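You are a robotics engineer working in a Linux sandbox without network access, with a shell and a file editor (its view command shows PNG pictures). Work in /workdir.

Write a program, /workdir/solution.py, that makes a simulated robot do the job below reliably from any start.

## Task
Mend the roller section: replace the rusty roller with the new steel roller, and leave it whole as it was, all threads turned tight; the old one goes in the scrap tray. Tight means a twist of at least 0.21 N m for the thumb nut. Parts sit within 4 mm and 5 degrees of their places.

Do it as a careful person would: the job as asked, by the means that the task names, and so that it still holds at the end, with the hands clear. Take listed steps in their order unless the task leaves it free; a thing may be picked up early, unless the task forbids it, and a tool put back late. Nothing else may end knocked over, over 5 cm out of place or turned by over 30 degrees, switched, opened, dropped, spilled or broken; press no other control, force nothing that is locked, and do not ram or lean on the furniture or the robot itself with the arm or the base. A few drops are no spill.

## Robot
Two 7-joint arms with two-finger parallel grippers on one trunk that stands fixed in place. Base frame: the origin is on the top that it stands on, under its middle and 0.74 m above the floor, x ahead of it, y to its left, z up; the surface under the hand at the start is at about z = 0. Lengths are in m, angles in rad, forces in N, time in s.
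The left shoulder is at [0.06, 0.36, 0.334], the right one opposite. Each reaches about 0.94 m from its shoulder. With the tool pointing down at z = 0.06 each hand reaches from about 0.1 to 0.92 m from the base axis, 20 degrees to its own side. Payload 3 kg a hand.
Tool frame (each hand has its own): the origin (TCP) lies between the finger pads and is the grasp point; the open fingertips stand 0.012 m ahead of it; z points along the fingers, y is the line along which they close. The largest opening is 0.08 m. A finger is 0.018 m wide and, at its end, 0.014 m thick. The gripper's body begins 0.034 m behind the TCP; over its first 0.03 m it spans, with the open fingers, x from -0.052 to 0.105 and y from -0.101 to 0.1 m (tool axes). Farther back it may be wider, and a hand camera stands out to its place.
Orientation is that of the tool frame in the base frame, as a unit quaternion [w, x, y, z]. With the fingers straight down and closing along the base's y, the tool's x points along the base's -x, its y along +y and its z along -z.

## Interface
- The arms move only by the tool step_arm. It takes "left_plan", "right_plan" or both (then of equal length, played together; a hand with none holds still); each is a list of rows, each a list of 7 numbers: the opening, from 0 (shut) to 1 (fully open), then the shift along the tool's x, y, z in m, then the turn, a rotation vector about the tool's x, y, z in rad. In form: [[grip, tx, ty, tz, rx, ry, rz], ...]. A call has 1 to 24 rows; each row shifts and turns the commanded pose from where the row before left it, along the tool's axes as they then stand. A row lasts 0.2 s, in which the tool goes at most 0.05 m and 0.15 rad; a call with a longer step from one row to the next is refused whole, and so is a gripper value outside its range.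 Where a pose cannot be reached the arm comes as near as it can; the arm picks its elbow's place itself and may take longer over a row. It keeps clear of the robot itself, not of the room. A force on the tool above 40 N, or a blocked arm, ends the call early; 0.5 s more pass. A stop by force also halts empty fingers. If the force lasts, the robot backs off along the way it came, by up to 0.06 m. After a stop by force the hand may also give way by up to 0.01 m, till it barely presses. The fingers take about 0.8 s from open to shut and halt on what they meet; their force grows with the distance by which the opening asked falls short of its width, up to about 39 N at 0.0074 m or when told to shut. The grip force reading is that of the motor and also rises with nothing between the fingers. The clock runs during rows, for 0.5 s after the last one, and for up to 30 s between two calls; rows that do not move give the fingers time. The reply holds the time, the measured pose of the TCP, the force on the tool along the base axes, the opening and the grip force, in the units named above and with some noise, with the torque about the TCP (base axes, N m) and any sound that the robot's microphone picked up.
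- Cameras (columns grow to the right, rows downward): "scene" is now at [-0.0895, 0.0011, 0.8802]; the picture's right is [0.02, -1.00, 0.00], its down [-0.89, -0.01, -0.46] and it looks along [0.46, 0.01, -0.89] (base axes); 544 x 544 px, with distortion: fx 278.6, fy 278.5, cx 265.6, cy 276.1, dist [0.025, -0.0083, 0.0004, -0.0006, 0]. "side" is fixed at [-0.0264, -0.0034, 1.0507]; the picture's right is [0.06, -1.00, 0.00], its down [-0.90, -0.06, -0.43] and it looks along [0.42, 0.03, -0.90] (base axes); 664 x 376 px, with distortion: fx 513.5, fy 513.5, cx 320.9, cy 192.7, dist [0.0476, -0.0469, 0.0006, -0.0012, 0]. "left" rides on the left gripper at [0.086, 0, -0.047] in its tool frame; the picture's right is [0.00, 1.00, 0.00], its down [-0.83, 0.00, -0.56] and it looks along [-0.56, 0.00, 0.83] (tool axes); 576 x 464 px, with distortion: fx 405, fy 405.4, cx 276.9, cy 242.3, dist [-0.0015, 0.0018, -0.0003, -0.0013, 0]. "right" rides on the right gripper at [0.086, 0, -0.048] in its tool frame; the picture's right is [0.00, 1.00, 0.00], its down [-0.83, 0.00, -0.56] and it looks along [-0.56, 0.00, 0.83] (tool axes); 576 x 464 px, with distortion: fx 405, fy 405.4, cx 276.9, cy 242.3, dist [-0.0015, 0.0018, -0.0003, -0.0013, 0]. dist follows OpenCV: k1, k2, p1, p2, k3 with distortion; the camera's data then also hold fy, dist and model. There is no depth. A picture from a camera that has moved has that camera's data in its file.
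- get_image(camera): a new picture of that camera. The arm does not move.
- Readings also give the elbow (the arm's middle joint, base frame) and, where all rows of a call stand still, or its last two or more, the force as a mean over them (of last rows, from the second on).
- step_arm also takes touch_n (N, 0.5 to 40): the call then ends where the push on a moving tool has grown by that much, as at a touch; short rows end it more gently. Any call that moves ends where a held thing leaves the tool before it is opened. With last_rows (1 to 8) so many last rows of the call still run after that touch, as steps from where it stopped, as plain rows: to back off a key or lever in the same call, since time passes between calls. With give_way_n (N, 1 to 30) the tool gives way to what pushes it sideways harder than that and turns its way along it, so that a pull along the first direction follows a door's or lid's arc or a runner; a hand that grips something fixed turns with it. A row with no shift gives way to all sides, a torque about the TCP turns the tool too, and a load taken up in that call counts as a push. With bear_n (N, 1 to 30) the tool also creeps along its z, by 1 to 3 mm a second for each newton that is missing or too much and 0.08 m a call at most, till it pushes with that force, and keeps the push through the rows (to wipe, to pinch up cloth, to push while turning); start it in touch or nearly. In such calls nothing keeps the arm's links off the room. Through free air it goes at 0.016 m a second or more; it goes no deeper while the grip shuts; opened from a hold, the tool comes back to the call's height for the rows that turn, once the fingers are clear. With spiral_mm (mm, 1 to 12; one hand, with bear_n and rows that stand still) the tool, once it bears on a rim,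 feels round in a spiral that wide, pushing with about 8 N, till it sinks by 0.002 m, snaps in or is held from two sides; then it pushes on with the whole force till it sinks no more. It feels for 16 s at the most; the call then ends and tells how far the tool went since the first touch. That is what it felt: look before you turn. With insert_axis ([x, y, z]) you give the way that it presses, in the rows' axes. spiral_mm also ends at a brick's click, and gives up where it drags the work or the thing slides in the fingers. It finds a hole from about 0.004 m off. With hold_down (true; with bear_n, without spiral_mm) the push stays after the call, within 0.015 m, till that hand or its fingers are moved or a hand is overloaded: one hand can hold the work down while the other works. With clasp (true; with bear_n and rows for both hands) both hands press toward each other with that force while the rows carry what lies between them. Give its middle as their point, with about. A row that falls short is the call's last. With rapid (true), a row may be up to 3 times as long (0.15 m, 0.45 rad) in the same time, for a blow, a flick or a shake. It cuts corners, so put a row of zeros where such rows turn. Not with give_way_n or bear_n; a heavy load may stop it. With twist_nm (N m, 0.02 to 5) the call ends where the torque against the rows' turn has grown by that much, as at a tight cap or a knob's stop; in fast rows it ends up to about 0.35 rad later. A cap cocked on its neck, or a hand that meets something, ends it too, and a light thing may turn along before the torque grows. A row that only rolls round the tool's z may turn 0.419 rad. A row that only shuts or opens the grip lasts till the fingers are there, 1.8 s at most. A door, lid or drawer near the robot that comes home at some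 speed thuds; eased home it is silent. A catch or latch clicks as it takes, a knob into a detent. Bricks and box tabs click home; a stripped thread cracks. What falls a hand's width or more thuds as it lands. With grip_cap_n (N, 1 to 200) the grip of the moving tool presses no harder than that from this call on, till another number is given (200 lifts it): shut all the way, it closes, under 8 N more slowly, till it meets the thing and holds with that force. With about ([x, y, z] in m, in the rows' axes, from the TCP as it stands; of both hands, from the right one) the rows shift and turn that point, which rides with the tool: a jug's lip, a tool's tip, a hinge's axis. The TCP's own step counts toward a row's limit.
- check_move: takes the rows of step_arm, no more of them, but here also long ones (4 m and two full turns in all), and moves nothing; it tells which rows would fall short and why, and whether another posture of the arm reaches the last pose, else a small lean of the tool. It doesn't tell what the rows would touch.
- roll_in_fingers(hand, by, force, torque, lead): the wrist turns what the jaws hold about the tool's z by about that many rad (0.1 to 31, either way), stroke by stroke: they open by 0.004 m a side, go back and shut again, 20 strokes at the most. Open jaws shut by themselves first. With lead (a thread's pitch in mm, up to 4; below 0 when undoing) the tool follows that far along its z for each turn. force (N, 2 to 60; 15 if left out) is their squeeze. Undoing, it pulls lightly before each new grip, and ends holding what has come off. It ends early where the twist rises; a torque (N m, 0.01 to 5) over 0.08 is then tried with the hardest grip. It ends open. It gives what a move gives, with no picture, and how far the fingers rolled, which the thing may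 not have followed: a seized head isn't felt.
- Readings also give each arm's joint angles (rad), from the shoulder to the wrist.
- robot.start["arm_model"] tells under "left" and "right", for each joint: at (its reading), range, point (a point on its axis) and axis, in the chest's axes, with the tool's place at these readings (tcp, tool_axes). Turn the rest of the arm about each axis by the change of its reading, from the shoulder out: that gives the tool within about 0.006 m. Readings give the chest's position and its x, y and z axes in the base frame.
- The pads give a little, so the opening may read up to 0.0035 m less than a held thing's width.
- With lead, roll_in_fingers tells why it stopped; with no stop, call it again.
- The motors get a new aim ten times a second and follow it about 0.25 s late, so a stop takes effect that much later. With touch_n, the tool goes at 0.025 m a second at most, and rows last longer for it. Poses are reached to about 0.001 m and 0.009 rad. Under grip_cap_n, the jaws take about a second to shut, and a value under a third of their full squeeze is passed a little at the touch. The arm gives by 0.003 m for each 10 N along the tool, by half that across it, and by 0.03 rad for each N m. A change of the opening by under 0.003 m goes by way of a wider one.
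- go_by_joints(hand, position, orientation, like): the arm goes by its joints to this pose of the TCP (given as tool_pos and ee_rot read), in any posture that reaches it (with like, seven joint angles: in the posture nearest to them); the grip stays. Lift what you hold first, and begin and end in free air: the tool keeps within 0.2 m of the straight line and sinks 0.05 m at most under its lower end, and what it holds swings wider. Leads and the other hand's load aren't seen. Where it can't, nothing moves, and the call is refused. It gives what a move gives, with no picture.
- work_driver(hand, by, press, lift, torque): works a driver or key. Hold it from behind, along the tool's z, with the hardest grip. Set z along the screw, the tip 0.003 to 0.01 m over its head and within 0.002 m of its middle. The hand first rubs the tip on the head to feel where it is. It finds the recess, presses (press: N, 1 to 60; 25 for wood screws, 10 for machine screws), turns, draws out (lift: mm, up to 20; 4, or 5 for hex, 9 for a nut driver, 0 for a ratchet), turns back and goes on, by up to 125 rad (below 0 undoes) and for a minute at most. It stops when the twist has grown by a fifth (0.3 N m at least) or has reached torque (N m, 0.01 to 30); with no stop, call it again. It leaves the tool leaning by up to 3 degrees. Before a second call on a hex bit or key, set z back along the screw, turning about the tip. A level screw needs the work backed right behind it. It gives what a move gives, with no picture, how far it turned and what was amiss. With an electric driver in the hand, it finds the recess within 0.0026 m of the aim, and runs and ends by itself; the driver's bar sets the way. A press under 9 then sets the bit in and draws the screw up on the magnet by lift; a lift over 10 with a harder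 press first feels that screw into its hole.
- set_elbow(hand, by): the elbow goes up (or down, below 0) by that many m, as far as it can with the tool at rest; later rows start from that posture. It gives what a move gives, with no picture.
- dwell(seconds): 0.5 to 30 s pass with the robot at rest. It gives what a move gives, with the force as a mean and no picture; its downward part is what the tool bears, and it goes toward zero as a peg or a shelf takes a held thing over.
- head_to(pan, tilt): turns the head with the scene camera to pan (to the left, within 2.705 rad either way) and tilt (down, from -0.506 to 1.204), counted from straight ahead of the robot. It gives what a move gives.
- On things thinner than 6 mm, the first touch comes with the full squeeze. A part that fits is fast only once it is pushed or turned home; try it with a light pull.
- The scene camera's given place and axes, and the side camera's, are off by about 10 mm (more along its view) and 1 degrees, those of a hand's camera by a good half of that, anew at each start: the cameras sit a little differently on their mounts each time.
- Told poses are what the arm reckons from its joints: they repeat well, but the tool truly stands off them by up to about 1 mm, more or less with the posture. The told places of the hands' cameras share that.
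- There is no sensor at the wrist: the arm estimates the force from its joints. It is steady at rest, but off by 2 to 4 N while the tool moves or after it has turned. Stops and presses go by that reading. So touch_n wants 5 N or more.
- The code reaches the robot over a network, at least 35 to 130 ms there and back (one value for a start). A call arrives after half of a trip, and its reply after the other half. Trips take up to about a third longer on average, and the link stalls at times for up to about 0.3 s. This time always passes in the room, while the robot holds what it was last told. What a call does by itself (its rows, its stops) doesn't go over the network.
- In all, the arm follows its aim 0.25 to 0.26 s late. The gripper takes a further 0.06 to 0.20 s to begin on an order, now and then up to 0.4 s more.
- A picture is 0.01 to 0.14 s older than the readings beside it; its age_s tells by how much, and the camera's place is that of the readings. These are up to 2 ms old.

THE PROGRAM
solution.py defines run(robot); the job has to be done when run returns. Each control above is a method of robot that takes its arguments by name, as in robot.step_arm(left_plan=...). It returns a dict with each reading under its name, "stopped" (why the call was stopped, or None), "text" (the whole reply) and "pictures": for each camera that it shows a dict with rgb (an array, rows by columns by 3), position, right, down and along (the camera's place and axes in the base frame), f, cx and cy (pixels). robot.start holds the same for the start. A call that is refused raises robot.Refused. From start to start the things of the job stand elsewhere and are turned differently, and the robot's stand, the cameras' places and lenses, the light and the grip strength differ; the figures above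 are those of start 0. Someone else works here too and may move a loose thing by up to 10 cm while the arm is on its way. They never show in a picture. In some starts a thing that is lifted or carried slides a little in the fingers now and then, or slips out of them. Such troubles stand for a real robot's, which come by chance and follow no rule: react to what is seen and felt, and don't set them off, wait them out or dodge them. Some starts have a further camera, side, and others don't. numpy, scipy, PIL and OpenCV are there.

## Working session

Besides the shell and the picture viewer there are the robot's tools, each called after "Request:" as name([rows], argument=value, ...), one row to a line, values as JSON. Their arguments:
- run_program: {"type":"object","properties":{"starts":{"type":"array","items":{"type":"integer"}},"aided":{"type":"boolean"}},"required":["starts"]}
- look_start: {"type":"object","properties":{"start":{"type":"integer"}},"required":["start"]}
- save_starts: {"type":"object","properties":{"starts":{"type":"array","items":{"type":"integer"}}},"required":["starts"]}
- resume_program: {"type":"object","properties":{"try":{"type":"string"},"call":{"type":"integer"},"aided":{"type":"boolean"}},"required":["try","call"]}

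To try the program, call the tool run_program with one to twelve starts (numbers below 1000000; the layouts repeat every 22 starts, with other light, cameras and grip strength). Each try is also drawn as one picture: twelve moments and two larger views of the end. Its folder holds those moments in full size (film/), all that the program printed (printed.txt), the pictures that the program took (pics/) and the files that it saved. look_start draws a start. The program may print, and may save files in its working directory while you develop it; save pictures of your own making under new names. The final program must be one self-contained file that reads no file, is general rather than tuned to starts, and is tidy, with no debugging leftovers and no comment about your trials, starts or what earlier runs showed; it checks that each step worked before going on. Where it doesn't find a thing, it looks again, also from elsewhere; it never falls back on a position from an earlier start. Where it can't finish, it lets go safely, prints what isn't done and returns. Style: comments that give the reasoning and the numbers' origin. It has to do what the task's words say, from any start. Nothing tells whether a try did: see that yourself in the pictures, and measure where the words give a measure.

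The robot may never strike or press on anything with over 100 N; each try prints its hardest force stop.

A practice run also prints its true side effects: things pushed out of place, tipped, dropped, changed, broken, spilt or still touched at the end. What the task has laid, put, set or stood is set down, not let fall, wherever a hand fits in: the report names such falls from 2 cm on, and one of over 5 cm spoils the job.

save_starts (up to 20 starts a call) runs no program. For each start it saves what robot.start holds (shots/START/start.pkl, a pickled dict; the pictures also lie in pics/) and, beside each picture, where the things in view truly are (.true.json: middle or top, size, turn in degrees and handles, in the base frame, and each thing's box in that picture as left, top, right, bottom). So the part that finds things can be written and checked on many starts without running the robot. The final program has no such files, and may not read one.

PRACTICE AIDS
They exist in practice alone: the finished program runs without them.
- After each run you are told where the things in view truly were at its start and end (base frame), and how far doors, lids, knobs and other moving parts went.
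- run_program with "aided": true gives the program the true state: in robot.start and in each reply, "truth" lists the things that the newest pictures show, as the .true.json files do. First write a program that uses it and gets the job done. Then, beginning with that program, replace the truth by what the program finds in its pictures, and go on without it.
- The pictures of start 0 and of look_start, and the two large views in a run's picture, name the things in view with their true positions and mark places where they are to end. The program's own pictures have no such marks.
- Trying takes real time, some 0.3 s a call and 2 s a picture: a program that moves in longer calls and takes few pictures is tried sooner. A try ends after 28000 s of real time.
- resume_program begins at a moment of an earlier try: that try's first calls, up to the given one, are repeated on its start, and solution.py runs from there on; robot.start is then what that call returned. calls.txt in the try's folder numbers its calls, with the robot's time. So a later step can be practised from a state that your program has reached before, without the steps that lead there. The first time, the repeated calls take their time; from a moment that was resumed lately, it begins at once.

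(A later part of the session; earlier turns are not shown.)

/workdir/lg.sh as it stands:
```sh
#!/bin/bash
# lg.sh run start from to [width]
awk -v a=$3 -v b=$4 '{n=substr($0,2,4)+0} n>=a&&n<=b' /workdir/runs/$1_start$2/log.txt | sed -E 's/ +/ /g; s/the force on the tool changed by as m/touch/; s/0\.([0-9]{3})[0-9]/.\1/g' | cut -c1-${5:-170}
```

View /workdir/v/a.png

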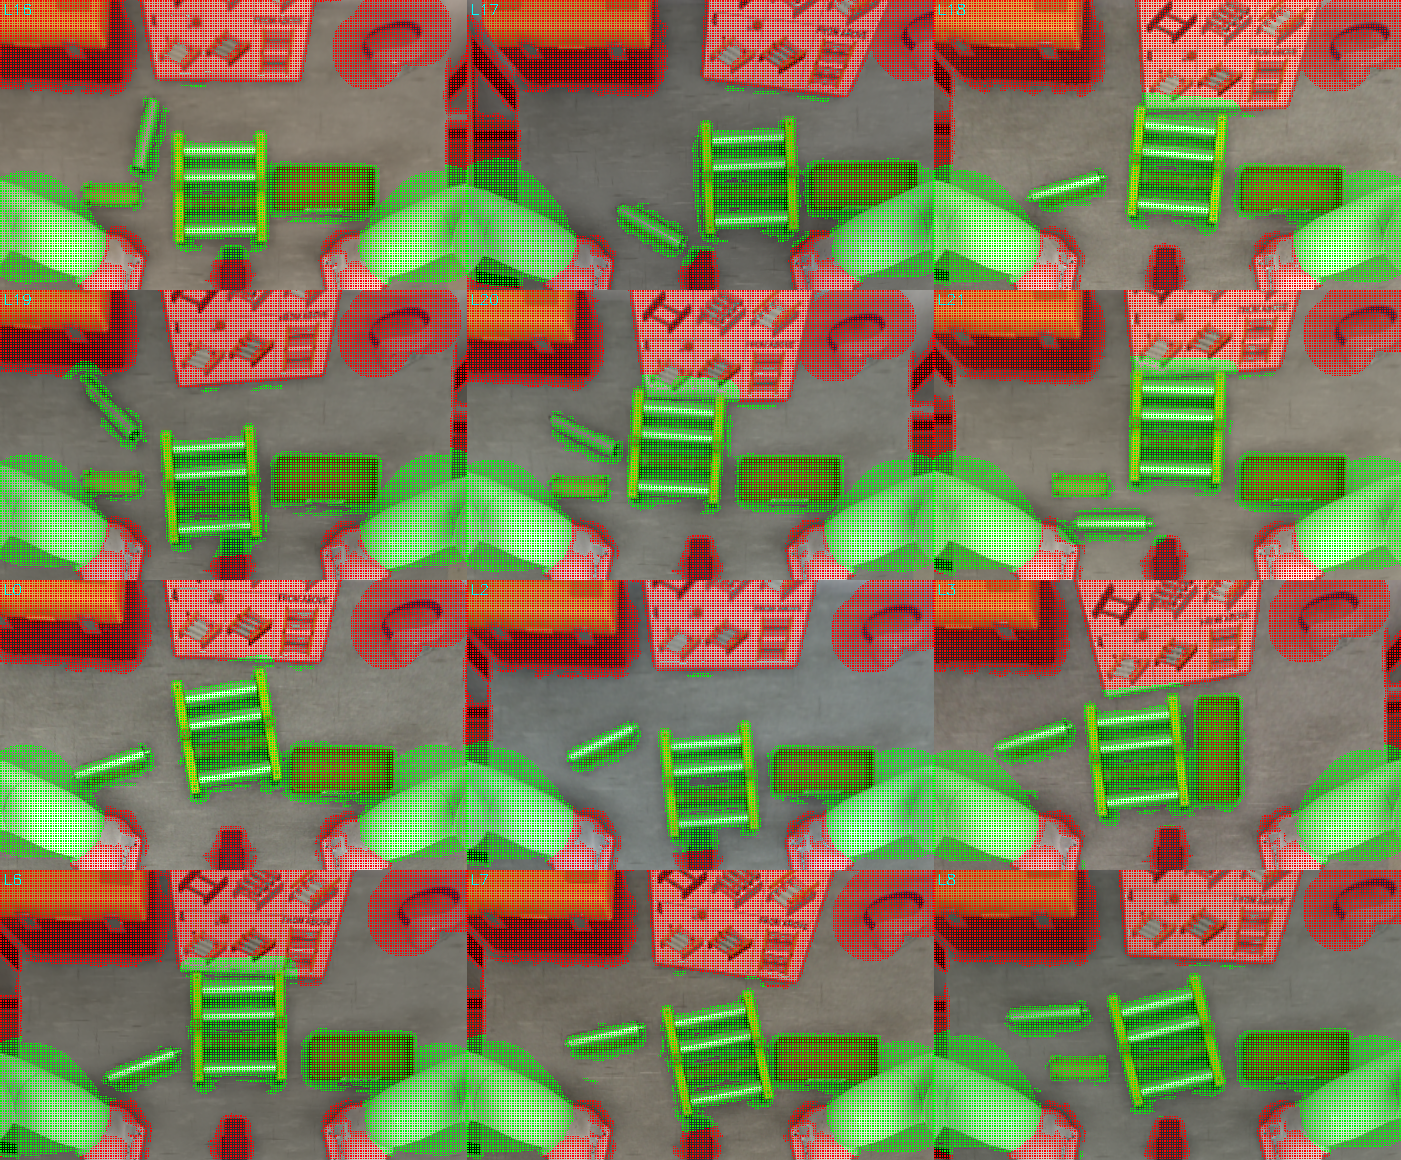

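Request:
run_program(starts=[259,261,253,257,246,254,252,243,247,251,255,256], aided=true)

```text
start 259: the program ran to its end; ended at 1386 s after 608 calls; force stops 0; side effects: none; picture: runs/041_start259/film.png
truly, at the start (base frame, m): roller section frame middle [0.282, -0.134, 0.039], turned -88.0 degrees; steel roller middle [0.17, -0.138, 0.045], turned -88.0 degrees; steel roller middle [0.158, 0.145, 0.028], turned -120.0 degrees; steel roller middle [0.32, -0.133, 0.045], turned -88.0 degrees; steel roller middle [0.395, -0.131, 0.045], turned -88.0 degrees; yellow keeper bar middle [0.279, -0.02, 0.057], turned -88.0 degrees; yellow keeper bar middle [0.286, -0.248, 0.057], turned -88.0 degrees; thumb nut middle [0.279, -0.02, 0.072], turned -88.0 degrees; thumb nut middle [0.286, -0.248, 0.072], turned -88.0 degrees; rusty roller middle [0.245, -0.136, 0.045], turned -88.0 degrees; leaflet middle [0.665, -0.235, 0.133], turned -98.0 degrees; scrap tray middle [0.265, -0.465, 0.02], turned -90.0 degrees; tool box lid middle [0.689, 0.32, 0.167], turned to -0.0 degrees (shut 0.0, open 105.0); safety goggles middle [0.68, -0.67, 0.037], turned -65.0 degrees
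truly, at the end (base frame, m): roller section frame middle [0.282, -0.134, 0.039], turned -88.0 degrees; steel roller middle [0.17, -0.138, 0.045], turned -88.0 degrees; steel roller middle [0.245, -0.137, 0.045], turned -88.0 degrees; steel roller middle [0.32, -0.133, 0.045], turned -88.0 degrees; steel roller middle [0.395, -0.131, 0.045], turned -88.0 degrees; yellow keeper bar middle [0.279, -0.02, 0.057], turned -88.0 degrees; yellow keeper bar middle [0.286, -0.249, 0.057], turned -88.0 degrees; thumb nut middle [0.278, -0.02, 0.072], turned -107.0 degrees; thumb nut middle [0.286, -0.248, 0.072], turned 125.0 degrees; rusty roller middle [0.266, -0.454, 0.024], turned -91.0 degrees; scrap tray top [0.265, -0.465, 0.004], turned -90.0 degrees
truly, parts that move: tool box lid turns from 0 (shut) to 105 (open) degrees: -0 at the start, -0 to -0 on the way, -0 at the end
[ 323   646] Trouble: the new roller did not touch down.
[ 334   661] Trouble: the new roller did not touch down.
[ 547  1158] Trouble: the thumb nut is no longer where it was.
[ 608  1386] END cpu 114

start 261: the program ran to its end; ended at 1309 s after 542 calls; force stops 0; side effects: none; picture: runs/041_start261/film.png
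truly, at the start (base frame, m): roller section frame middle [0.23, 0.064, 0.039], turned -85.0 degrees; steel roller middle [0.118, 0.054, 0.045], turned -85.0 degrees; steel roller middle [0.455, 0.361, 0.02], turned 43.0 degrees; steel roller middle [0.267, 0.067, 0.045], turned -85.0 degrees; steel roller middle [0.342, 0.074, 0.045], turned -85.0 degrees; yellow keeper bar middle [0.219, 0.177, 0.057], turned -85.0 degrees; yellow keeper bar middle [0.24, -0.05, 0.057], turned -85.0 degrees; thumb nut middle [0.219, 0.177, 0.072], turned -85.0 degrees; thumb nut middle [0.24, -0.05, 0.072], turned -85.0 degrees; rusty roller middle [0.192, 0.06, 0.045], turned -85.0 degrees; scrap tray top [0.265, -0.265, 0.004], turned -90.0 degrees; leaflet middle [0.658, -0.034, 0.133], turned -84.0 degrees; tool box lid middle [0.689, 0.52, 0.167], turned to -0.0 degrees (shut 0.0, open 105.0); tool box middle [0.69, 0.52, 0.062], turned -92.0 degrees; roller cradle middle [0.25, 0.36, 0.01], turned -90.0 degrees; safety goggles middle [0.68, -0.47, 0.037], turned -65.0 degrees
truly, at the end (base frame, m): roller section frame middle [0.229, 0.063, 0.039], turned -85.0 degrees; steel roller middle [0.117, 0.053, 0.045], turned -85.0 degrees; steel roller middle [0.192, 0.06, 0.045], turned 95.0 degrees; steel roller middle [0.267, 0.067, 0.045], turned -85.0 degrees; steel roller middle [0.341, 0.073, 0.045], turned -85.0 degrees; yellow keeper bar middle [0.219, 0.177, 0.057], turned -85.0 degrees; yellow keeper bar middle [0.239, -0.051, 0.057], turned -85.0 degrees; thumb nut middle [0.219, 0.177, 0.072], turned 100.0 degrees; thumb nut middle [0.24, -0.05, 0.072], turned -131.0 degrees; rusty roller middle [0.265, -0.266, 0.024], turned 90.0 degrees; scrap tray top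 [0.265, -0.265, 0.004], turned -90.0 degrees
truly, parts that move: tool box lid turns from 0 (shut) to 105 (open) degrees: -0 at the start, -0 to -0 on the way, -0 at the end
[ 542  1309] END cpu 115

start 253: the program ran to its end; ended at 1387 s after 570 calls; force stops 1, the hardest at 40 N; side effects: none; picture: runs/041_start253/film.png
truly, at the start (base frame, m): roller section frame middle [0.309, -0.143, 0.039], turned -97.0 degrees; steel roller middle [0.197, -0.131, 0.045], turned -97.0 degrees; steel roller middle [0.176, 0.14, 0.028], turned -95.0 degrees; steel roller middle [0.346, -0.148, 0.045], turned -97.0 degrees; steel roller middle [0.421, -0.156, 0.045], turned -97.0 degrees; yellow keeper bar middle [0.322, -0.03, 0.057], turned -97.0 degrees; yellow keeper bar middle [0.296, -0.257, 0.057], turned -97.0 degrees; thumb nut middle [0.322, -0.03, 0.072], turned -97.0 degrees; thumb nut middle [0.296, -0.257, 0.072], turned -97.0 degrees; rusty roller middle [0.272, -0.139, 0.045], turned -97.0 degrees; scrap tray top [0.265, -0.465, 0.004], turned -90.0 degrees; leaflet middle [0.655, -0.273, 0.133], turned -83.0 degrees; scrap tray middle [0.265, -0.465, 0.02], turned -90.0 degrees; tool box lid middle [0.689, 0.32, 0.167], turned to -0.0 degrees (shut 0.0, open 105.0); safety goggles middle [0.68, -0.67, 0.037], turned -65.0 degrees
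truly, at the end (base frame, m): roller section frame middle [0.309, -0.143, 0.039], turned -97.0 degrees; steel roller middle [0.197, -0.13, 0.045], turned -97.0 degrees; steel roller middle [0.272, -0.139, 0.045], turned 83.0 degrees; steel roller middle [0.346, -0.147, 0.045], turned -97.0 degrees; steel roller middle [0.421, -0.156, 0.045], turned -97.0 degrees; yellow keeper bar middle [0.322, -0.03, 0.057], turned -97.0 degrees; yellow keeper bar middle [0.296, -0.256, 0.057], turned -97.0 degrees; thumb nut middle [0.322, -0.03, 0.072], turned 145.0 degrees; thumb nut middle [0.296, -0.256, 0.072], turned -168.0 degrees; rusty roller middle [0.267, -0.455, 0.024], turned -90.0 degrees; scrap tray top [0.265, -0.465, 0.004], turned -90.0 degrees
truly, parts that move: tool box lid turns from 0 (shut) to 105 (open) degrees: -0 at the start, -0 to -0 on the way, -0 at the end
[ 570  1387] END cpu 104

start 257: the program ran to its end; ended at 1481 s after 718 calls; force stops 1, the hardest at 40 N; side effects: none; picture: runs/041_start257/film.png
truly, at the start (base frame, m): roller section frame middle [0.336, -0.126, 0.039], turned -89.0 degrees; steel roller middle [0.223, -0.128, 0.045], turned -89.0 degrees; steel roller middle [0.174, 0.175, 0.02], turned 87.0 degrees; steel roller middle [0.373, -0.125, 0.045], turned -89.0 degrees; steel roller middle [0.448, -0.124, 0.045], turned -89.0 degrees; yellow keeper bar middle [0.333, -0.012, 0.057], turned -89.0 degrees; yellow keeper bar middle [0.338, -0.24, 0.057], turned -89.0 degrees; thumb nut middle [0.333, -0.012, 0.072], turned -89.0 degrees; thumb nut middle [0.338, -0.24, 0.072], turned -89.0 degrees; rusty roller middle [0.298, -0.127, 0.045], turned -89.0 degrees; scrap tray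 top [0.265, -0.465, 0.004], turned -90.0 degrees; leaflet middle [0.647, -0.129, 0.133], turned -87.0 degrees; scrap tray middle [0.265, -0.465, 0.02], turned -90.0 degrees; tool box lid middle [0.689, 0.32, 0.167], turned to -0.0 degrees (shut 0.0, open 105.0); tool box middle [0.69, 0.32, 0.062], turned -92.0 degrees; safety goggles middle [0.68, -0.67, 0.037], turned -65.0 degrees
truly, at the end (base frame, m): roller section frame middle [0.335, -0.126, 0.039], turned -89.0 degrees; steel roller middle [0.223, -0.128, 0.045], turned -89.0 degrees; steel roller middle [0.297, -0.127, 0.045], turned -89.0 degrees; steel roller middle [0.373, -0.125, 0.045], turned -89.0 degrees; steel roller middle [0.448, -0.124, 0.045], turned -89.0 degrees; yellow keeper bar middle [0.332, -0.012, 0.057], turned -89.0 degrees; yellow keeper bar middle [0.338, -0.241, 0.057], turned -89.0 degrees; thumb nut middle [0.333, -0.012, 0.072], turned -18.0 degrees; thumb nut middle [0.338, -0.24, 0.072], turned 149.0 degrees; rusty roller middle [0.266, -0.456, 0.024], turned 89.0 degrees; scrap tray top [0.265, -0.465, 0.004], turned -90.0 degrees
truly, parts that move: tool box lid turns from 0 (shut) to 105 (open) degrees: -0 at the start, -0 to -0 on the way, -0 at the end
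[ 293   571] Trouble: the rusty roller did not touch down.
[ 294   573] Trouble: the left arm fell short.
[ 302   591] Trouble: something is in the way of the rusty roller.
[ 393   593] Trouble: the left arm does not reach there.
[ 718  1481] END cpu 131

start 246: the program ran to its end; ended at 1359 s after 600 calls; force stops 0; side effects: none; picture: runs/041_start246/film.png
truly, at the start (base frame, m): roller section frame middle [0.276, 0.13, 0.039], turned -81.0 degrees; steel roller middle [0.165, 0.113, 0.045], turned -81.0 degrees; steel roller middle [0.256, 0.428, 0.028], turned -56.0 degrees; steel roller middle [0.313, 0.136, 0.045], turned -81.0 degrees; steel roller middle [0.387, 0.147, 0.045], turned -81.0 degrees; yellow keeper bar middle [0.259, 0.243, 0.057], turned -81.0 degrees; yellow keeper bar middle [0.293, 0.017, 0.057], turned -81.0 degrees; thumb nut middle [0.259, 0.243, 0.072], turned -81.0 degrees; thumb nut middle [0.293, 0.017, 0.072], turned -81.0 degrees; rusty roller middle [0.239, 0.124, 0.045], turned -81.0 degrees; scrap tray top [0.265, -0.215, 0.004], turned -90.0 degrees; leaflet middle [0.64, 0.071, 0.133], turned -75.0 degrees; roller cradle middle [0.256, 0.428, 0.01], turned -56.0 degrees; tool box lid middle [0.689, 0.57, 0.167], turned to -0.0 degrees (shut 0.0, open 105.0); tool box middle [0.69, 0.57, 0.062], turned -92.0 degrees; scrap tray middle [0.265, -0.215, 0.02], turned -90.0 degrees
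truly, at the end (base frame, m): roller section frame middle [0.276, 0.13, 0.039], turned -81.0 degrees; steel roller middle [0.165, 0.113, 0.045], turned -81.0 degrees; steel roller middle [0.239, 0.126, 0.045], turned -81.0 degrees; steel roller middle [0.313, 0.135, 0.045], turned -81.0 degrees; steel roller middle [0.387, 0.146, 0.045], turned -81.0 degrees; yellow keeper bar middle [0.258, 0.243, 0.057], turned -81.0 degrees; yellow keeper bar middle [0.293, 0.017, 0.057], turned -81.0 degrees; thumb nut middle [0.259, 0.242, 0.072], turned -174.0 degrees; thumb nut middle [0.293, 0.017, 0.072], turned 53.0 degrees; rusty roller middle [0.266, -0.217, 0.024], turned 90.0 degrees; scrap tray top [0.265, -0.215, 0.004], turned -90.0 degrees
truly, parts that move: tool box lid turns from 0 (shut) to 105 (open) degrees: -0 at the start, -0 to -0 on the way, -0 at the end
[ 388   726] Trouble: the keeper is no longer where it was.
[ 415   764] Trouble: the right arm fell short.
[ 600  1359] END cpu 127

start 254: the program ran to its end; ended at 1297 s after 697 calls; force stops 0; side effects: none; picture: runs/041_start254/film.png
truly, at the start (base frame, m): roller section frame middle [0.311, 0.15, 0.039], turned -80.0 degrees; steel roller middle [0.2, 0.131, 0.045], turned -80.0 degrees; steel roller middle [0.422, 0.457, 0.02], turned 115.0 degrees; steel roller middle [0.348, 0.156, 0.045], turned -80.0 degrees; steel roller middle [0.422, 0.168, 0.045], turned -80.0 degrees; yellow keeper bar middle [0.292, 0.262, 0.057], turned -80.0 degrees; yellow keeper bar middle [0.33, 0.037, 0.057], turned -80.0 degrees; thumb nut middle [0.292, 0.262, 0.072], turned -80.0 degrees; thumb nut middle [0.33, 0.037, 0.072], turned -80.0 degrees; rusty roller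 middle [0.274, 0.143, 0.045], turned -80.0 degrees; scrap tray top [0.265, -0.165, 0.004], turned -90.0 degrees; leaflet middle [0.681, 0.056, 0.133], turned -89.0 degrees; tool box lid middle [0.689, 0.62, 0.167], turned to -0.0 degrees (shut 0.0, open 105.0); roller cradle middle [0.25, 0.46, 0.01], turned -90.0 degrees; tool box middle [0.69, 0.62, 0.062], turned -92.0 degrees
truly, at the end (base frame, m): roller section frame middle [0.311, 0.15, 0.039], turned -80.0 degrees; steel roller middle [0.2, 0.131, 0.045], turned -80.0 degrees; steel roller middle [0.274, 0.144, 0.045], turned -80.0 degrees; steel roller middle [0.348, 0.156, 0.045], turned -80.0 degrees; steel roller middle [0.422, 0.168, 0.045], turned -80.0 degrees; yellow keeper bar middle [0.292, 0.262, 0.057], turned -80.0 degrees; yellow keeper bar middle [0.33, 0.038, 0.057], turned -80.0 degrees; thumb nut middle [0.341, 0.379, 0.008], turned -104.0 degrees; thumb nut middle [0.403, -0.099, 0.008], turned 75.0 degrees; rusty roller middle [0.265, -0.166, 0.024], turned 90.0 degrees; scrap tray top [0.265, -0.165, 0.004], turned -90.0 degrees; scrap tray middle [0.265, -0.165, 0.02], turned -90.0 degrees; leaflet middle [0.681, 0.056, 0.133], turned -89.0 degrees; safety goggles middle [0.68, -0.37, 0.037], turned -65.0 degrees
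truly, parts that move: tool box lid turns from 0 (shut) to 105 (open) degrees: -0 at the start, -0 to -0 on the way, -0 at the end
[ 128   325] Trouble: the new roller was not found.
[ 254   602] Trouble: the part slipped out of the fingers.
[ 414   888] Trouble: the left arm fell short.
[ 454   905] Trouble: something is in the way of the rusty roller.
[ 596  1136] Trouble: the keeper is no longer where it was.
[ 697  1297] Trouble: the part slipped out of the fingers.
[ 697  1297] Not done: ABORT
[ 697  1297] END cpu 228

start 252: the program ran to its end; ended at 1430 s after 625 calls; force stops 0; side effects: none; picture: runs/041_start252/film.png
truly, at the start (base frame, m): roller section frame middle [0.282, 0.038, 0.039], turned -90.0 degrees; steel roller middle [0.169, 0.039, 0.045], turned -90.0 degrees; steel roller middle [0.386, 0.326, 0.02], turned 97.0 degrees; steel roller middle [0.319, 0.038, 0.045], turned -90.0 degrees; steel roller middle [0.394, 0.038, 0.045], turned -90.0 degrees; yellow keeper bar middle [0.282, 0.152, 0.057], turned -90.0 degrees; yellow keeper bar middle [0.281, -0.076, 0.057], turned -90.0 degrees; thumb nut middle [0.282, 0.152, 0.072], turned -90.0 degrees; thumb nut middle [0.281, -0.076, 0.072], turned -90.0 degrees; rusty roller middle [0.244, 0.039, 0.045], turned -90.0 degrees; scrap tray top [0.265, -0.265, 0.004], turned -90.0 degrees; tool box lid middle [0.689, 0.52, 0.167], turned to -0.0 degrees (shut 0.0, open 105.0); tool box middle [0.69, 0.52, 0.062], turned -92.0 degrees; leaflet middle [0.657, 0.031, 0.133], turned -103.0 degrees; scrap tray middle [0.265, -0.265, 0.02], turned -90.0 degrees; safety goggles middle [0.68, -0.47, 0.037], turned -65.0 degrees
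truly, at the end (base frame, m): roller section frame middle [0.281, 0.038, 0.039], turned -90.0 degrees; steel roller middle [0.169, 0.039, 0.045], turned -90.0 degrees; steel roller middle [0.244, 0.038, 0.045], turned -90.0 degrees; steel roller middle [0.318, 0.038, 0.045], turned -90.0 degrees; steel roller middle [0.393, 0.038, 0.045], turned -90.0 degrees; yellow keeper bar middle [0.281, 0.152, 0.057], turned -90.0 degrees; yellow keeper bar middle [0.281, -0.076, 0.057], turned -90.0 degrees; thumb nut middle [0.281, 0.152, 0.072], turned 125.0 degrees; thumb nut middle [0.28, -0.076, 0.072], turned -32.0 degrees; rusty roller middle [0.265, -0.266, 0.024], turned -90.0 degrees; scrap tray top [0.265, -0.265, 0.004], turned -90.0 degrees
truly, parts that move: tool box lid turns from 0 (shut) to 105 (open) degrees: -0 at the start, -0 to -0 on the way, -0 at the end
[ 410   810] Trouble: the keeper does not sit in its place.
[ 509   944] Trouble: the thumb nut is no longer where it was.
[ 625  1430] END cpu 112

start 243: the program ran to its end; ended at 1357 s after 614 calls; force stops 0; side effects: none; picture: runs/041_start243/film.png
truly, at the start (base frame, m): roller section frame middle [0.283, -0.036, 0.039], turned -94.0 degrees; steel roller middle [0.171, -0.028, 0.045], turned -94.0 degrees; steel roller middle [0.202, 0.291, 0.028], turned -104.0 degrees; steel roller middle [0.321, -0.039, 0.045], turned -94.0 degrees; steel roller middle [0.396, -0.044, 0.045], turned -94.0 degrees; yellow keeper bar middle [0.292, 0.078, 0.057], turned -94.0 degrees; yellow keeper bar middle [0.275, -0.15, 0.057], turned -94.0 degrees; thumb nut middle [0.292, 0.078, 0.072], turned -94.0 degrees; thumb nut middle [0.275, -0.15, 0.072], turned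 -94.0 degrees; rusty roller middle [0.246, -0.033, 0.045], turned -94.0 degrees; scrap tray top [0.265, -0.365, 0.004], turned -90.0 degrees; leaflet middle [0.582, -0.101, 0.133], turned -87.0 degrees; tool box lid middle [0.689, 0.42, 0.167], turned to -0.0 degrees (shut 0.0, open 105.0); scrap tray middle [0.265, -0.365, 0.02], turned -90.0 degrees; tool box middle [0.69, 0.42, 0.062], turned -92.0 degrees; safety goggles middle [0.68, -0.57, 0.037], turned -65.0 degrees
truly, at the end (base frame, m): roller section frame middle [0.283, -0.036, 0.039], turned -94.0 degrees; steel roller middle [0.171, -0.028, 0.045], turned -94.0 degrees; steel roller middle [0.246, -0.034, 0.045], turned 86.0 degrees; steel roller middle [0.321, -0.039, 0.045], turned -94.0 degrees; steel roller middle [0.395, -0.044, 0.045], turned -94.0 degrees; yellow keeper bar middle [0.291, 0.077, 0.057], turned -94.0 degrees; yellow keeper bar middle [0.275, -0.151, 0.057], turned -94.0 degrees; thumb nut middle [0.291, 0.077, 0.072], turned 101.0 degrees; thumb nut middle [0.275, -0.15, 0.072], turned -162.0 degrees; rusty roller middle [0.266, -0.366, 0.024], turned -90.0 degrees; scrap tray top [0.265, -0.365, 0.004], turned -90.0 degrees
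truly, parts that move: tool box lid turns from 0 (shut) to 105 (open) degrees: -0 at the start, -0 to -0 on the way, -0 at the end
[ 614  1357] END cpu 113

start 247: the program ran to its end; ended at 1393 s after 583 calls; force stops 0; side effects: none; picture: runs/041_start247/film.png
truly, at the start (base frame, m): roller section frame middle [0.385, 0.057, 0.039], turned -102.0 degrees; steel roller middle [0.275, 0.079, 0.045], turned -102.0 degrees; steel roller middle [0.32, 0.354, 0.028], turned -66.0 degrees; steel roller middle [0.422, 0.049, 0.045], turned -102.0 degrees; steel roller middle [0.496, 0.034, 0.045], turned -102.0 degrees; yellow keeper bar middle [0.408, 0.169, 0.057], turned -102.0 degrees; yellow keeper bar middle [0.363, -0.055, 0.057], turned -102.0 degrees; thumb nut middle [0.408, 0.169, 0.072], turned -102.0 degrees; thumb nut middle [0.363, -0.055, 0.072], turned -102.0 degrees; rusty roller middle [0.349, 0.064, 0.045], turned -102.0 degrees; scrap tray top [0.265, -0.265, 0.004], turned -90.0 degrees; leaflet middle [0.687, -0.035, 0.133], turned -90.0 degrees; tool box lid middle [0.689, 0.52, 0.167], turned to -0.0 degrees (shut 0.0, open 105.0); roller cradle middle [0.32, 0.354, 0.01], turned -66.0 degrees; tool box middle [0.69, 0.52, 0.062], turned -92.0 degrees; safety goggles middle [0.68, -0.47, 0.037], turned -65.0 degrees
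truly, at the end (base frame, m): roller section frame middle [0.385, 0.057, 0.039], turned -102.0 degrees; steel roller middle [0.275, 0.079, 0.045], turned -102.0 degrees; steel roller middle [0.349, 0.063, 0.045], turned -102.0 degrees; steel roller middle [0.422, 0.049, 0.045], turned -102.0 degrees; steel roller middle [0.495, 0.034, 0.045], turned -102.0 degrees; yellow keeper bar middle [0.408, 0.169, 0.057], turned -101.0 degrees; yellow keeper bar middle [0.363, -0.055, 0.057], turned -102.0 degrees; thumb nut middle [0.408, 0.169, 0.072], turned 110.0 degrees; thumb nut middle [0.362, -0.055, 0.072], turned 131.0 degrees; rusty roller middle [0.265, -0.266, 0.024], turned 90.0 degrees; scrap tray top [0.265, -0.265, 0.004], turned -90.0 degrees
truly, parts that move: tool box lid turns from 0 (shut) to 105 (open) degrees: -0 at the start, -0 to -0 on the way, -0 at the end
[ 583  1393] END cpu 115

start 251: the program ran to its end; ended at 1317 s after 574 calls; force stops 0; side effects: none; picture: runs/041_start251/film.png
truly, at the start (base frame, m): roller section frame middle [0.279, 0.081, 0.039], turned -86.0 degrees; steel roller middle [0.166, 0.073, 0.045], turned -86.0 degrees; steel roller middle [0.346, 0.383, 0.028], turned -76.0 degrees; steel roller middle [0.316, 0.083, 0.045], turned -86.0 degrees; steel roller middle [0.391, 0.089, 0.045], turned -86.0 degrees; yellow keeper bar middle [0.271, 0.195, 0.057], turned -86.0 degrees; yellow keeper bar middle [0.286, -0.033, 0.057], turned -86.0 degrees; thumb nut middle [0.271, 0.195, 0.072], turned -86.0 degrees; thumb nut middle [0.286, -0.033, 0.072], turned -86.0 degrees; rusty roller middle [0.241, 0.078, 0.045], turned -86.0 degrees; scrap tray top [0.265, -0.265, 0.004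], turned -90.0 degrees; tool box lid middle [0.689, 0.52, 0.167], turned to -0.0 degrees (shut 0.0, open 105.0); leaflet middle [0.601, -0.029, 0.133], turned -98.0 degrees; tool box middle [0.69, 0.52, 0.062], turned -92.0 degrees; roller cradle middle [0.346, 0.383, 0.01], turned -76.0 degrees; scrap tray middle [0.265, -0.265, 0.02], turned -90.0 degrees
truly, at the end (base frame, m): roller section frame middle [0.278, 0.081, 0.039], turned -86.0 degrees; steel roller middle [0.166, 0.073, 0.045], turned -86.0 degrees; steel roller middle [0.241, 0.078, 0.045], turned -86.0 degrees; steel roller middle [0.316, 0.083, 0.045], turned -86.0 degrees; steel roller middle [0.391, 0.088, 0.045], turned -86.0 degrees; yellow keeper bar middle [0.271, 0.195, 0.057], turned -86.0 degrees; yellow keeper bar middle [0.286, -0.033, 0.057], turned -86.0 degrees; thumb nut middle [0.271, 0.195, 0.072], turned 145.0 degrees; thumb nut middle [0.286, -0.033, 0.072], turned -131.0 degrees; rusty roller middle [0.266, -0.265, 0.024], turned 90.0 degrees; scrap tray top [0.265, -0.265, 0.004], turned -90.0 degrees
truly, parts that move: tool box lid turns from 0 (shut) to 105 (open) degrees: -0 at the start, -0 to -0 on the way, -0 at the end
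[ 574  1317] END cpu 103

start 255: the program ran to its end; ended at 1375 s after 592 calls; force stops 0; side effects: none; picture: runs/041_start255/film.png
truly, at the start (base frame, m): roller section frame middle [0.362, 0.07, 0.039], turned -87.0 degrees; steel roller middle [0.25, 0.065, 0.045], turned -87.0 degrees; steel roller middle [0.22, 0.329, 0.028], turned -125.0 degrees; steel roller middle [0.399, 0.072, 0.045], turned -87.0 degrees; steel roller middle [0.474, 0.075, 0.045], turned -87.0 degrees; yellow keeper bar middle [0.357, 0.184, 0.057], turned -87.0 degrees; yellow keeper bar middle [0.367, -0.044, 0.057], turned -87.0 degrees; thumb nut middle [0.357, 0.184, 0.072], turned -87.0 degrees; thumb nut middle [0.367, -0.044, 0.072], turned -87.0 degrees; rusty roller middle [0.324, 0.069, 0.045], turned -87.0 degrees; scrap tray top [0.265, -0.265, 0.004], turned -90.0 degrees; leaflet middle [0.696, 0.02, 0.133], turned -88.0 degrees; tool box lid middle [0.689, 0.52, 0.167], turned to -0.0 degrees (shut 0.0, open 105.0); scrap tray middle [0.265, -0.265, 0.02], turned -90.0 degrees; tool box middle [0.69, 0.52, 0.062], turned -92.0 degrees; roller cradle middle [0.22, 0.329, 0.01], turned -125.0 degrees
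truly, at the end (base frame, m): roller section frame middle [0.361, 0.07, 0.039], turned -88.0 degrees; steel roller middle [0.249, 0.065, 0.045], turned -88.0 degrees; steel roller middle [0.323, 0.07, 0.045], turned 92.0 degrees; steel roller middle [0.399, 0.072, 0.045], turned -88.0 degrees; steel roller middle [0.474, 0.075, 0.045], turned -88.0 degrees; yellow keeper bar middle [0.357, 0.184, 0.057], turned -87.0 degrees; yellow keeper bar middle [0.366, -0.044, 0.057], turned -88.0 degrees; thumb nut middle [0.357, 0.184, 0.072], turned 150.0 degrees; thumb nut middle [0.366, -0.044, 0.072], turned -76.0 degrees; rusty roller middle [0.265, -0.265, 0.024], turned -90.0 degrees; scrap tray top [0.265, -0.265, 0.004], turned -90.0 degrees
truly, parts that move: tool box lid turns from 0 (shut) to 105 (open) degrees: -0 at the start, -0 to -0 on the way, -0 at the end
[ 250   504] Trouble: the keeper is not in the fingers.
[ 592  1375] END cpu 127

start 256: the program ran to its end; ended at 1318 s after 588 calls; force stops 0; side effects: none; picture: runs/041_start256/film.png
truly, at the start (base frame, m): roller section frame middle [0.376, -0.003, 0.039], turned -90.0 degrees; steel roller middle [0.263, -0.003, 0.045], turned -90.0 degrees; steel roller middle [0.205, 0.283, 0.028], turned -102.0 degrees; steel roller middle [0.413, -0.003, 0.045], turned -90.0 degrees; steel roller middle [0.488, -0.003, 0.045], turned -90.0 degrees; yellow keeper bar middle [0.376, 0.111, 0.057], turned -90.0 degrees; yellow keeper bar middle [0.376, -0.117, 0.057], turned -90.0 degrees; thumb nut middle [0.376, 0.111, 0.072], turned -90.0 degrees; thumb nut middle [0.376, -0.117, 0.072], turned -90.0 degrees; rusty roller middle [0.338, -0.003, 0.045], turned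 -90.0 degrees; scrap tray top [0.265, -0.365, 0.004], turned -90.0 degrees; leaflet middle [0.689, -0.054, 0.133], turned -87.0 degrees; tool box lid middle [0.689, 0.42, 0.167], turned to -0.0 degrees (shut 0.0, open 105.0); tool box middle [0.69, 0.42, 0.062], turned -92.0 degrees; safety goggles middle [0.68, -0.57, 0.037], turned -65.0 degrees; scrap tray middle [0.265, -0.365, 0.02], turned -90.0 degrees
truly, at the end (base frame, m): roller section frame middle [0.375, -0.003, 0.039], turned -90.0 degrees; steel roller middle [0.263, -0.003, 0.045], turned -90.0 degrees; steel roller middle [0.338, -0.004, 0.045], turned 90.0 degrees; steel roller middle [0.413, -0.003, 0.045], turned -90.0 degrees; steel roller middle [0.488, -0.003, 0.045], turned -90.0 degrees; yellow keeper bar middle [0.375, 0.111, 0.057], turned -90.0 degrees; yellow keeper bar middle [0.375, -0.117, 0.057], turned -90.0 degrees; thumb nut middle [0.375, 0.111, 0.072], turned 124.0 degrees; thumb nut middle [0.375, -0.117, 0.072], turned 166.0 degrees; rusty roller middle [0.267, -0.364, 0.024], turned -91.0 degrees; scrap tray top [0.265, -0.365, 0.004], turned -90.0 degrees
truly, parts that move: tool box lid turns from 0 (shut) to 105 (open) degrees: -0 at the start, -0 to -0 on the way, -0 at the end
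[ 588  1318] END cpu 101
```

```bash
cd /workdir; ./lg.sh 041 259 300 345 210 | grep -v "unreach"; echo ======; ./lg.sh 041 257 268 430 190 | grep -v "unreach" | head -70
```

```text
[ 307 620] grasp new roller [ .140 .113 .033 -0.001 -.001 1.049 ] in [ 0.035 0. -0.005 -0. -0. 0. ] gap .039 F 35.1 q [ 1.4 0.4 -0. 2.4 0. 0.3 0.3]
[ 314 632] check_hold new roller True 0.92 [35. -0.2 -5.9 -0. 4.2 -2.3] ERR [-0. -0.4 -0.2] -0.7 tilt 1 | 0:70/72 2:59/73 3:70/70 5:41/45
[ 315 632] measure frame 0.83 [ .281 -.135 .000 .000 -.000 .030] d [-0.1 -0.3 0.1 0.5 -0.3 1.4] ERR [-0.4 -1.1 0.2] -0.3 tilt 0 | 0:12/12 1:13/14 4:4/4 6:33/33 7:22/24 8:32/32 10:4/4 12:23/23 24:16/17
[ 323 646] Trouble: the new roller did not touch down.
[ 323 646] recover right
[ 324 648] put_on new roller right
[ 327 650] check_hold new roller True 0.91 [34.9 -0.2 -6. -0. 5.4 -3.1] ERR [-0.6 -0.3 0. ] -0.2 tilt 0 | 0:72/73 2:59/73 3:70/70 5:38/45
[ 328 650] measure frame 0.83 [ .281 -.134 .000 .001 -.000 .029] d [-0.2 0.3 0. 0.4 -0.3 -0.2] ERR [-0.6 -0.8 0.2] -0.3 tilt 0 | 0:13/13 1:13/13 4:3/3 6:33/33 7:22/24 8:32/32 10:3/3 12:23/23 24:15/18
[ 334 661] Trouble: the new roller did not touch down.
[ 334 661] recover right
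[ 335 662] park right
[ 335 662] free_spots new roller [ 0.37 0.365 -2.3253] room 0.166
[ 340 682] stop: touch z .026 F [-0.3, 0.5, -2.5] grip .039 35.3
[ 341 683] stop: touch z .026 F [-0.3, 0.1, -3.6] grip .039 34.7
======
[ 278 554] grasp rusty roller [ .296 -.092 .049 .002 .005 -1.5425] in [ 0.035 0. -0.005 0. -0.001 3.142] gap .039 F 44.0 q [-1.1 -0.7 2.3 2.3 1. 0.6 -1.1]
[ 289 564] check_hold rusty roller True 0.96 [ 34.3 -0.1 -4.5 0. 0.9 3139.2] ERR [ 0.3 -0.1 0.9] -0.1 tilt 16 | 0:56/56 1:67/67 2:57/57 4:63/75
[ 290 564] measure scrap tray 0.76 [ 0.265 -.466 .019 .000 -.000 1.5716] d [ 0.5 -0.7 0.4 0. -0. 0.1] ERR [ 0. -1.2 -0.1] 0.0 tilt 0 | 0:104/136
[ 293 571] SAYS left hand out of reach, approached as far as the arm can: row 1 (row 1: the arm is stretched; short by 0.003 m and 0.0 rad)
[ 293 571] Trouble: the rusty roller did not touch down.
[ 293 571] recover left
[ 294 573] SAYS left hand out of reach, approached as far as the arm can: row 8 (row 8: joint 3 at its end (1 is at the shoulder); short by 0.009 m and 0.0 rad)
[ 294 573] Trouble: the left arm fell short.
[ 294 573] recover left
[ 295 574] park left
[ 295 574] free_spots rusty roller [ 0.1 -0.115 4.3247] room 0.076
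[ 301 590] stop: the force on the tool passed its limi z .043 F [1.0, 0.8, -5.0] grip .039 44.6
[ 302 591] stop: touch z .043 F [-2.2, 1.8, -2.2] grip .039 44.2
[ 302 591] Trouble: something is in the way of the rusty roller.
[ 302 591] recover left
[ 303 593] scrap rusty roller left
[ 393 593] Trouble: the left arm does not reach there.
[ 393 593] recover left
[ 394 627] park left
[ 394 627] free_spots rusty roller [0.445 0.38 1.9651] room 0.096
[ 398 640] stop: touch z .029 F [0.0, 0.4, -6.7] grip .039 44.0
[ 399 642] stop: touch z .025 F [-0.7, 0.1, -3.5] grip .039 43.7
[ 400 643] stop: touch z .024 F [0.8, 0.3, -4.5] grip .039 43.7
[ 407 664] scrap rusty roller -
[ 415 683] measure rusty roller 0.91 [ .325 0.14 .019 .000 .006 -1.1724] d [-0.2 0.4 -0.5 0. 10.4 4.9] ERR [-0.6 -0. -0.2] -0.2 tilt 0 | 0:66/67 1:15/16 2:66/67 3:11/11 4:17/23 5:3/4
[ 418 689] measure rusty roller 0.98 [ .325 .140 .019 .000 .003 -1.1733] d [ 0.2 0.4 0.1 0. -3.4 -0.9] ERR [-0.3 0.4 -0.1] -0.2 tilt 0 | 0:73/73 2:73/73 3:40/40 5:38/41
```

```bash
cd /workdir && ./lg.sh 041 254 0 135 190 | grep -v "unreach" | head -50; echo ======; ./lg.sh 041 254 395 470 190 | grep -v "unreach" | head -50
```

```text
[ 9 21] survey -
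[ 9 21] overview -
[ 11 22] head_matches frame [0.32 0.16 0.16] ERR [11. 10. 0.] -0.8 tilt 0 ; [0.44 0.18 0.21] ERR [131. 34. 0.] 2.2 tilt 0
[ 11 22] head_matches scrap tray [ 0.28 -0.16 1.6 ] ; [ 0.28 -0.1 1.6 ] 
[ 11 22] head_matches new roller [0.42 0.47 1.98] ERR [ 0. 14. 0.] -1.4 tilt 0 ; [0.43 0.45 1.98] ERR [ 9. -4. 0.] -1.4 tilt 0
[ 34 84] calibrate right share 0.93 mount [ 0.006 -.005 -.003 .005 -.002 .003] frame [ .311 .150 .000 .000 -.000 .168] ERR [0.7 0.7 0.1] -0.3 tilt 0
[ 62 147] calibrate left share 0.93 mount [ .006 -.001 -.003 .005 .003 -.004] frame [ .310 .150 -.000 .000 .000 .173] ERR [-0.4 0.2 -0.1] -0.0 tilt 0
[ 65 157] measure scrap tray 1.00 [ .265 -.163 .019 -.000 -0. 1.5767] d [-12.3 -3.1 -0.7 -0.1 -0. -23.3] ERR [ 0.7 1.9 -0.7] 0.3 tilt 0 | 0:187/187
[ 68 164] measure new roller 0.00 [ .428 .472 -.007 -0. .009 2.0012] d [ 6.4 1.7 -27.7 -0. 9.3 18.2] ERR [ 6.4 15.7 -27.7] -0.3 tilt 0 | 0:60/61 1:10/12 2:55/60 3:0/12 4:6/11 5:4/10
[ 68 164] best_fit new roller 0.21 [ .403 .448 .016 0. -.011 1.8008] ERR [-18.4 -8.4 -3.1] -11.8 tilt 0
[ 71 175] best_fit new roller 0.31 [ 0.594 .608 .021 0. -0.002 1.5459] ERR [172. 151.5 1.9] -26.4 tilt 0
[ 71 175] overview left
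[ 77 191] head_matches new roller [0.42 0.47 1.98] ERR [ 0. 14. 0.] -1.4 tilt 0 ; [0.41 0.49 2.03] ERR [-9. 32. 0.] 1.5 tilt 0
[ 84 213] best_fit new roller 0.37 [ .264 .381 .024 -0. -.002 1.5799] ERR [-157.3 -75.4 4.8] -24.5 tilt 0
[ 87 220] best_fit new roller 0.81 [.231 .128 .016 0. 0.005 1.7394] ERR [ 31.4 -2.2 -28.2] -0.3 tilt 0
[ 90 228] measure new roller 0.00 [.223 .127 .014 0. .003 1.7372] d [-8. -1.4 -2.4 -0. -1.6 -2.2] ERR [ 23.4 -3.5 -30.7] -0.5 tilt 0 | 2:68/68
[ 90 228] best_fit new roller 0.38 [ .161 .084 .052 -0. -0.009 1.7429] ERR [-38.8 -46.7 7.7] -0.1 tilt 0
[ 93 238] best_fit new roller 0.38 [.602 .056 0.019 0. .001 1.586 ] ERR [ 180.7 -111.7 -26. ] -9.1 tilt 0
[ 105 269] best_fit new roller 0.48 [ .206 -.202 .024 0. -.001 1.5786] ERR [ 6.8 -333.2 -20.6] -9.6 tilt 0
[ 108 275] best_fit new roller 0.31 [.600 0.024 .021 0. .004 1.5896] ERR [ 178.5 -144. -23.2] -8.9 tilt 0
[ 111 282] best_fit new roller 0.44 [ 0.225 -0.197 .035 0. .010 1.577 ] ERR [ 25. -328. -9.7] -9.6 tilt 0
[ 114 289] best_fit new roller 0.47 [ .324 -0.184 .020 -0. -0.015 1.5696] ERR [ 124.4 -315. -24.1] -10.1 tilt 0
[ 117 295] best_fit new roller 0.38 [ .276 -.649 .015 -0. -.020 3.1223] ERR [ 76.5 -780.1 -29.4] 78.9 tilt 0
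[ 128 325] best_fit new roller 0.29 [ 0.307 -.648 .015 0. .001 0.001 ] ERR [ 107. -779.5 -29.5] 80.1 tilt 0
[ 128 325] Trouble: the new roller was not found.
[ 128 325] recover right
[ 130 330] survey right
[ 130 330] overview right
======
[ 398 866] measure rusty roller 0.99 [.273 .143 .046 0.001 .005 1.7415] d [-0.1 0. 1.9 0. 6.9 -0.6] ERR [-0.2 0.8 1.8] -0.2 tilt 0 | 0:61/61 1:11/11 2:61/61 3:16/17 4:1/1 5:5/5
[ 401 870] measure rusty roller 0.93 [ .273 .143 0.049 0.001 -0.009 1.744 ] d [ -0.5 -0.7 2.2 -0. -14.8 2.5] ERR [-0.6 0.1 4. ] -0.1 tilt 0 | 0:69/69 2:69/69 3:30/37 5:8/10
[ 406 876] grasp rusty roller [ .279 .109 .053 -.002 .000 -4.5395] in [ 0.035 0. -0.005 0. -0.009 -0. ] gap .039 F 35.4 q [ 2.5 -0.6 -1.9 2.8 -1.4 0.6 -2.7]
[ 412 887] check_hold rusty roller True 0.96 [35.4 0.1 -9. 0. 0.4 -1.1] ERR [ 0.4 0.4 -0.4] 0.1 tilt 0 | 0:54/56 2:54/54 3:54/54 5:72/80
[ 413 887] measure scrap tray 0.81 [ .265 -.165 .019 -.000 .000 1.5738] d [ 0. -1.9 -0.1 -0. 0.4 -1.1] ERR [ 0.7 -0.1 -0.8] 0.2 tilt 0 | 0:144/177
[ 414 888] SAYS left hand out of reach, approached as far as the arm can: row 1 (row 1: joint 1 at its end (1 is at the shoulder); short by 0.016 m and 0.0 rad)
[ 414 888] Trouble: the left arm fell short.
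[ 414 888] recover left
[ 415 889] scrap rusty roller left
[ 451 903] check_hold rusty roller True 0.96 [35.5 0.1 -9.2 0. 2.6 -1. ] ERR [ 0.1 0.6 -1. ] 0.1 tilt 6 | 0:54/55 2:55/55 3:54/54 5:71/80
[ 452 903] measure scrap tray 0.77 [ 0.265 -.165 .018 -.000 .001 1.5714] d [-0.7 -0.6 -0.2 0. 0.9 -2.4] ERR [ 0. -0.6 -1.1] 0.0 tilt 0 | 0:127/166
[ 454 905] SAYS left hand out of reach, approached as far as the arm can: row 1 (row 1: joint 1, 2 at its end (1 is at the shoulder); short by 0.005 m and 0.0 rad)
[ 454 905] Trouble: something is in the way of the rusty roller.
[ 454 905] recover left
[ 455 906] park left
[ 455 906] free_spots rusty roller [ 0.145 -0.1 -4.7106] room 0.060
[ 460 925] stop: touch z .029 F [-0.9, -2.3, -1.5] grip .039 36.0
[ 461 926] stop: touch z .029 F [0.4, 0.3, -0.2] grip .039 35.4
[ 468 943] scrap rusty roller -
```

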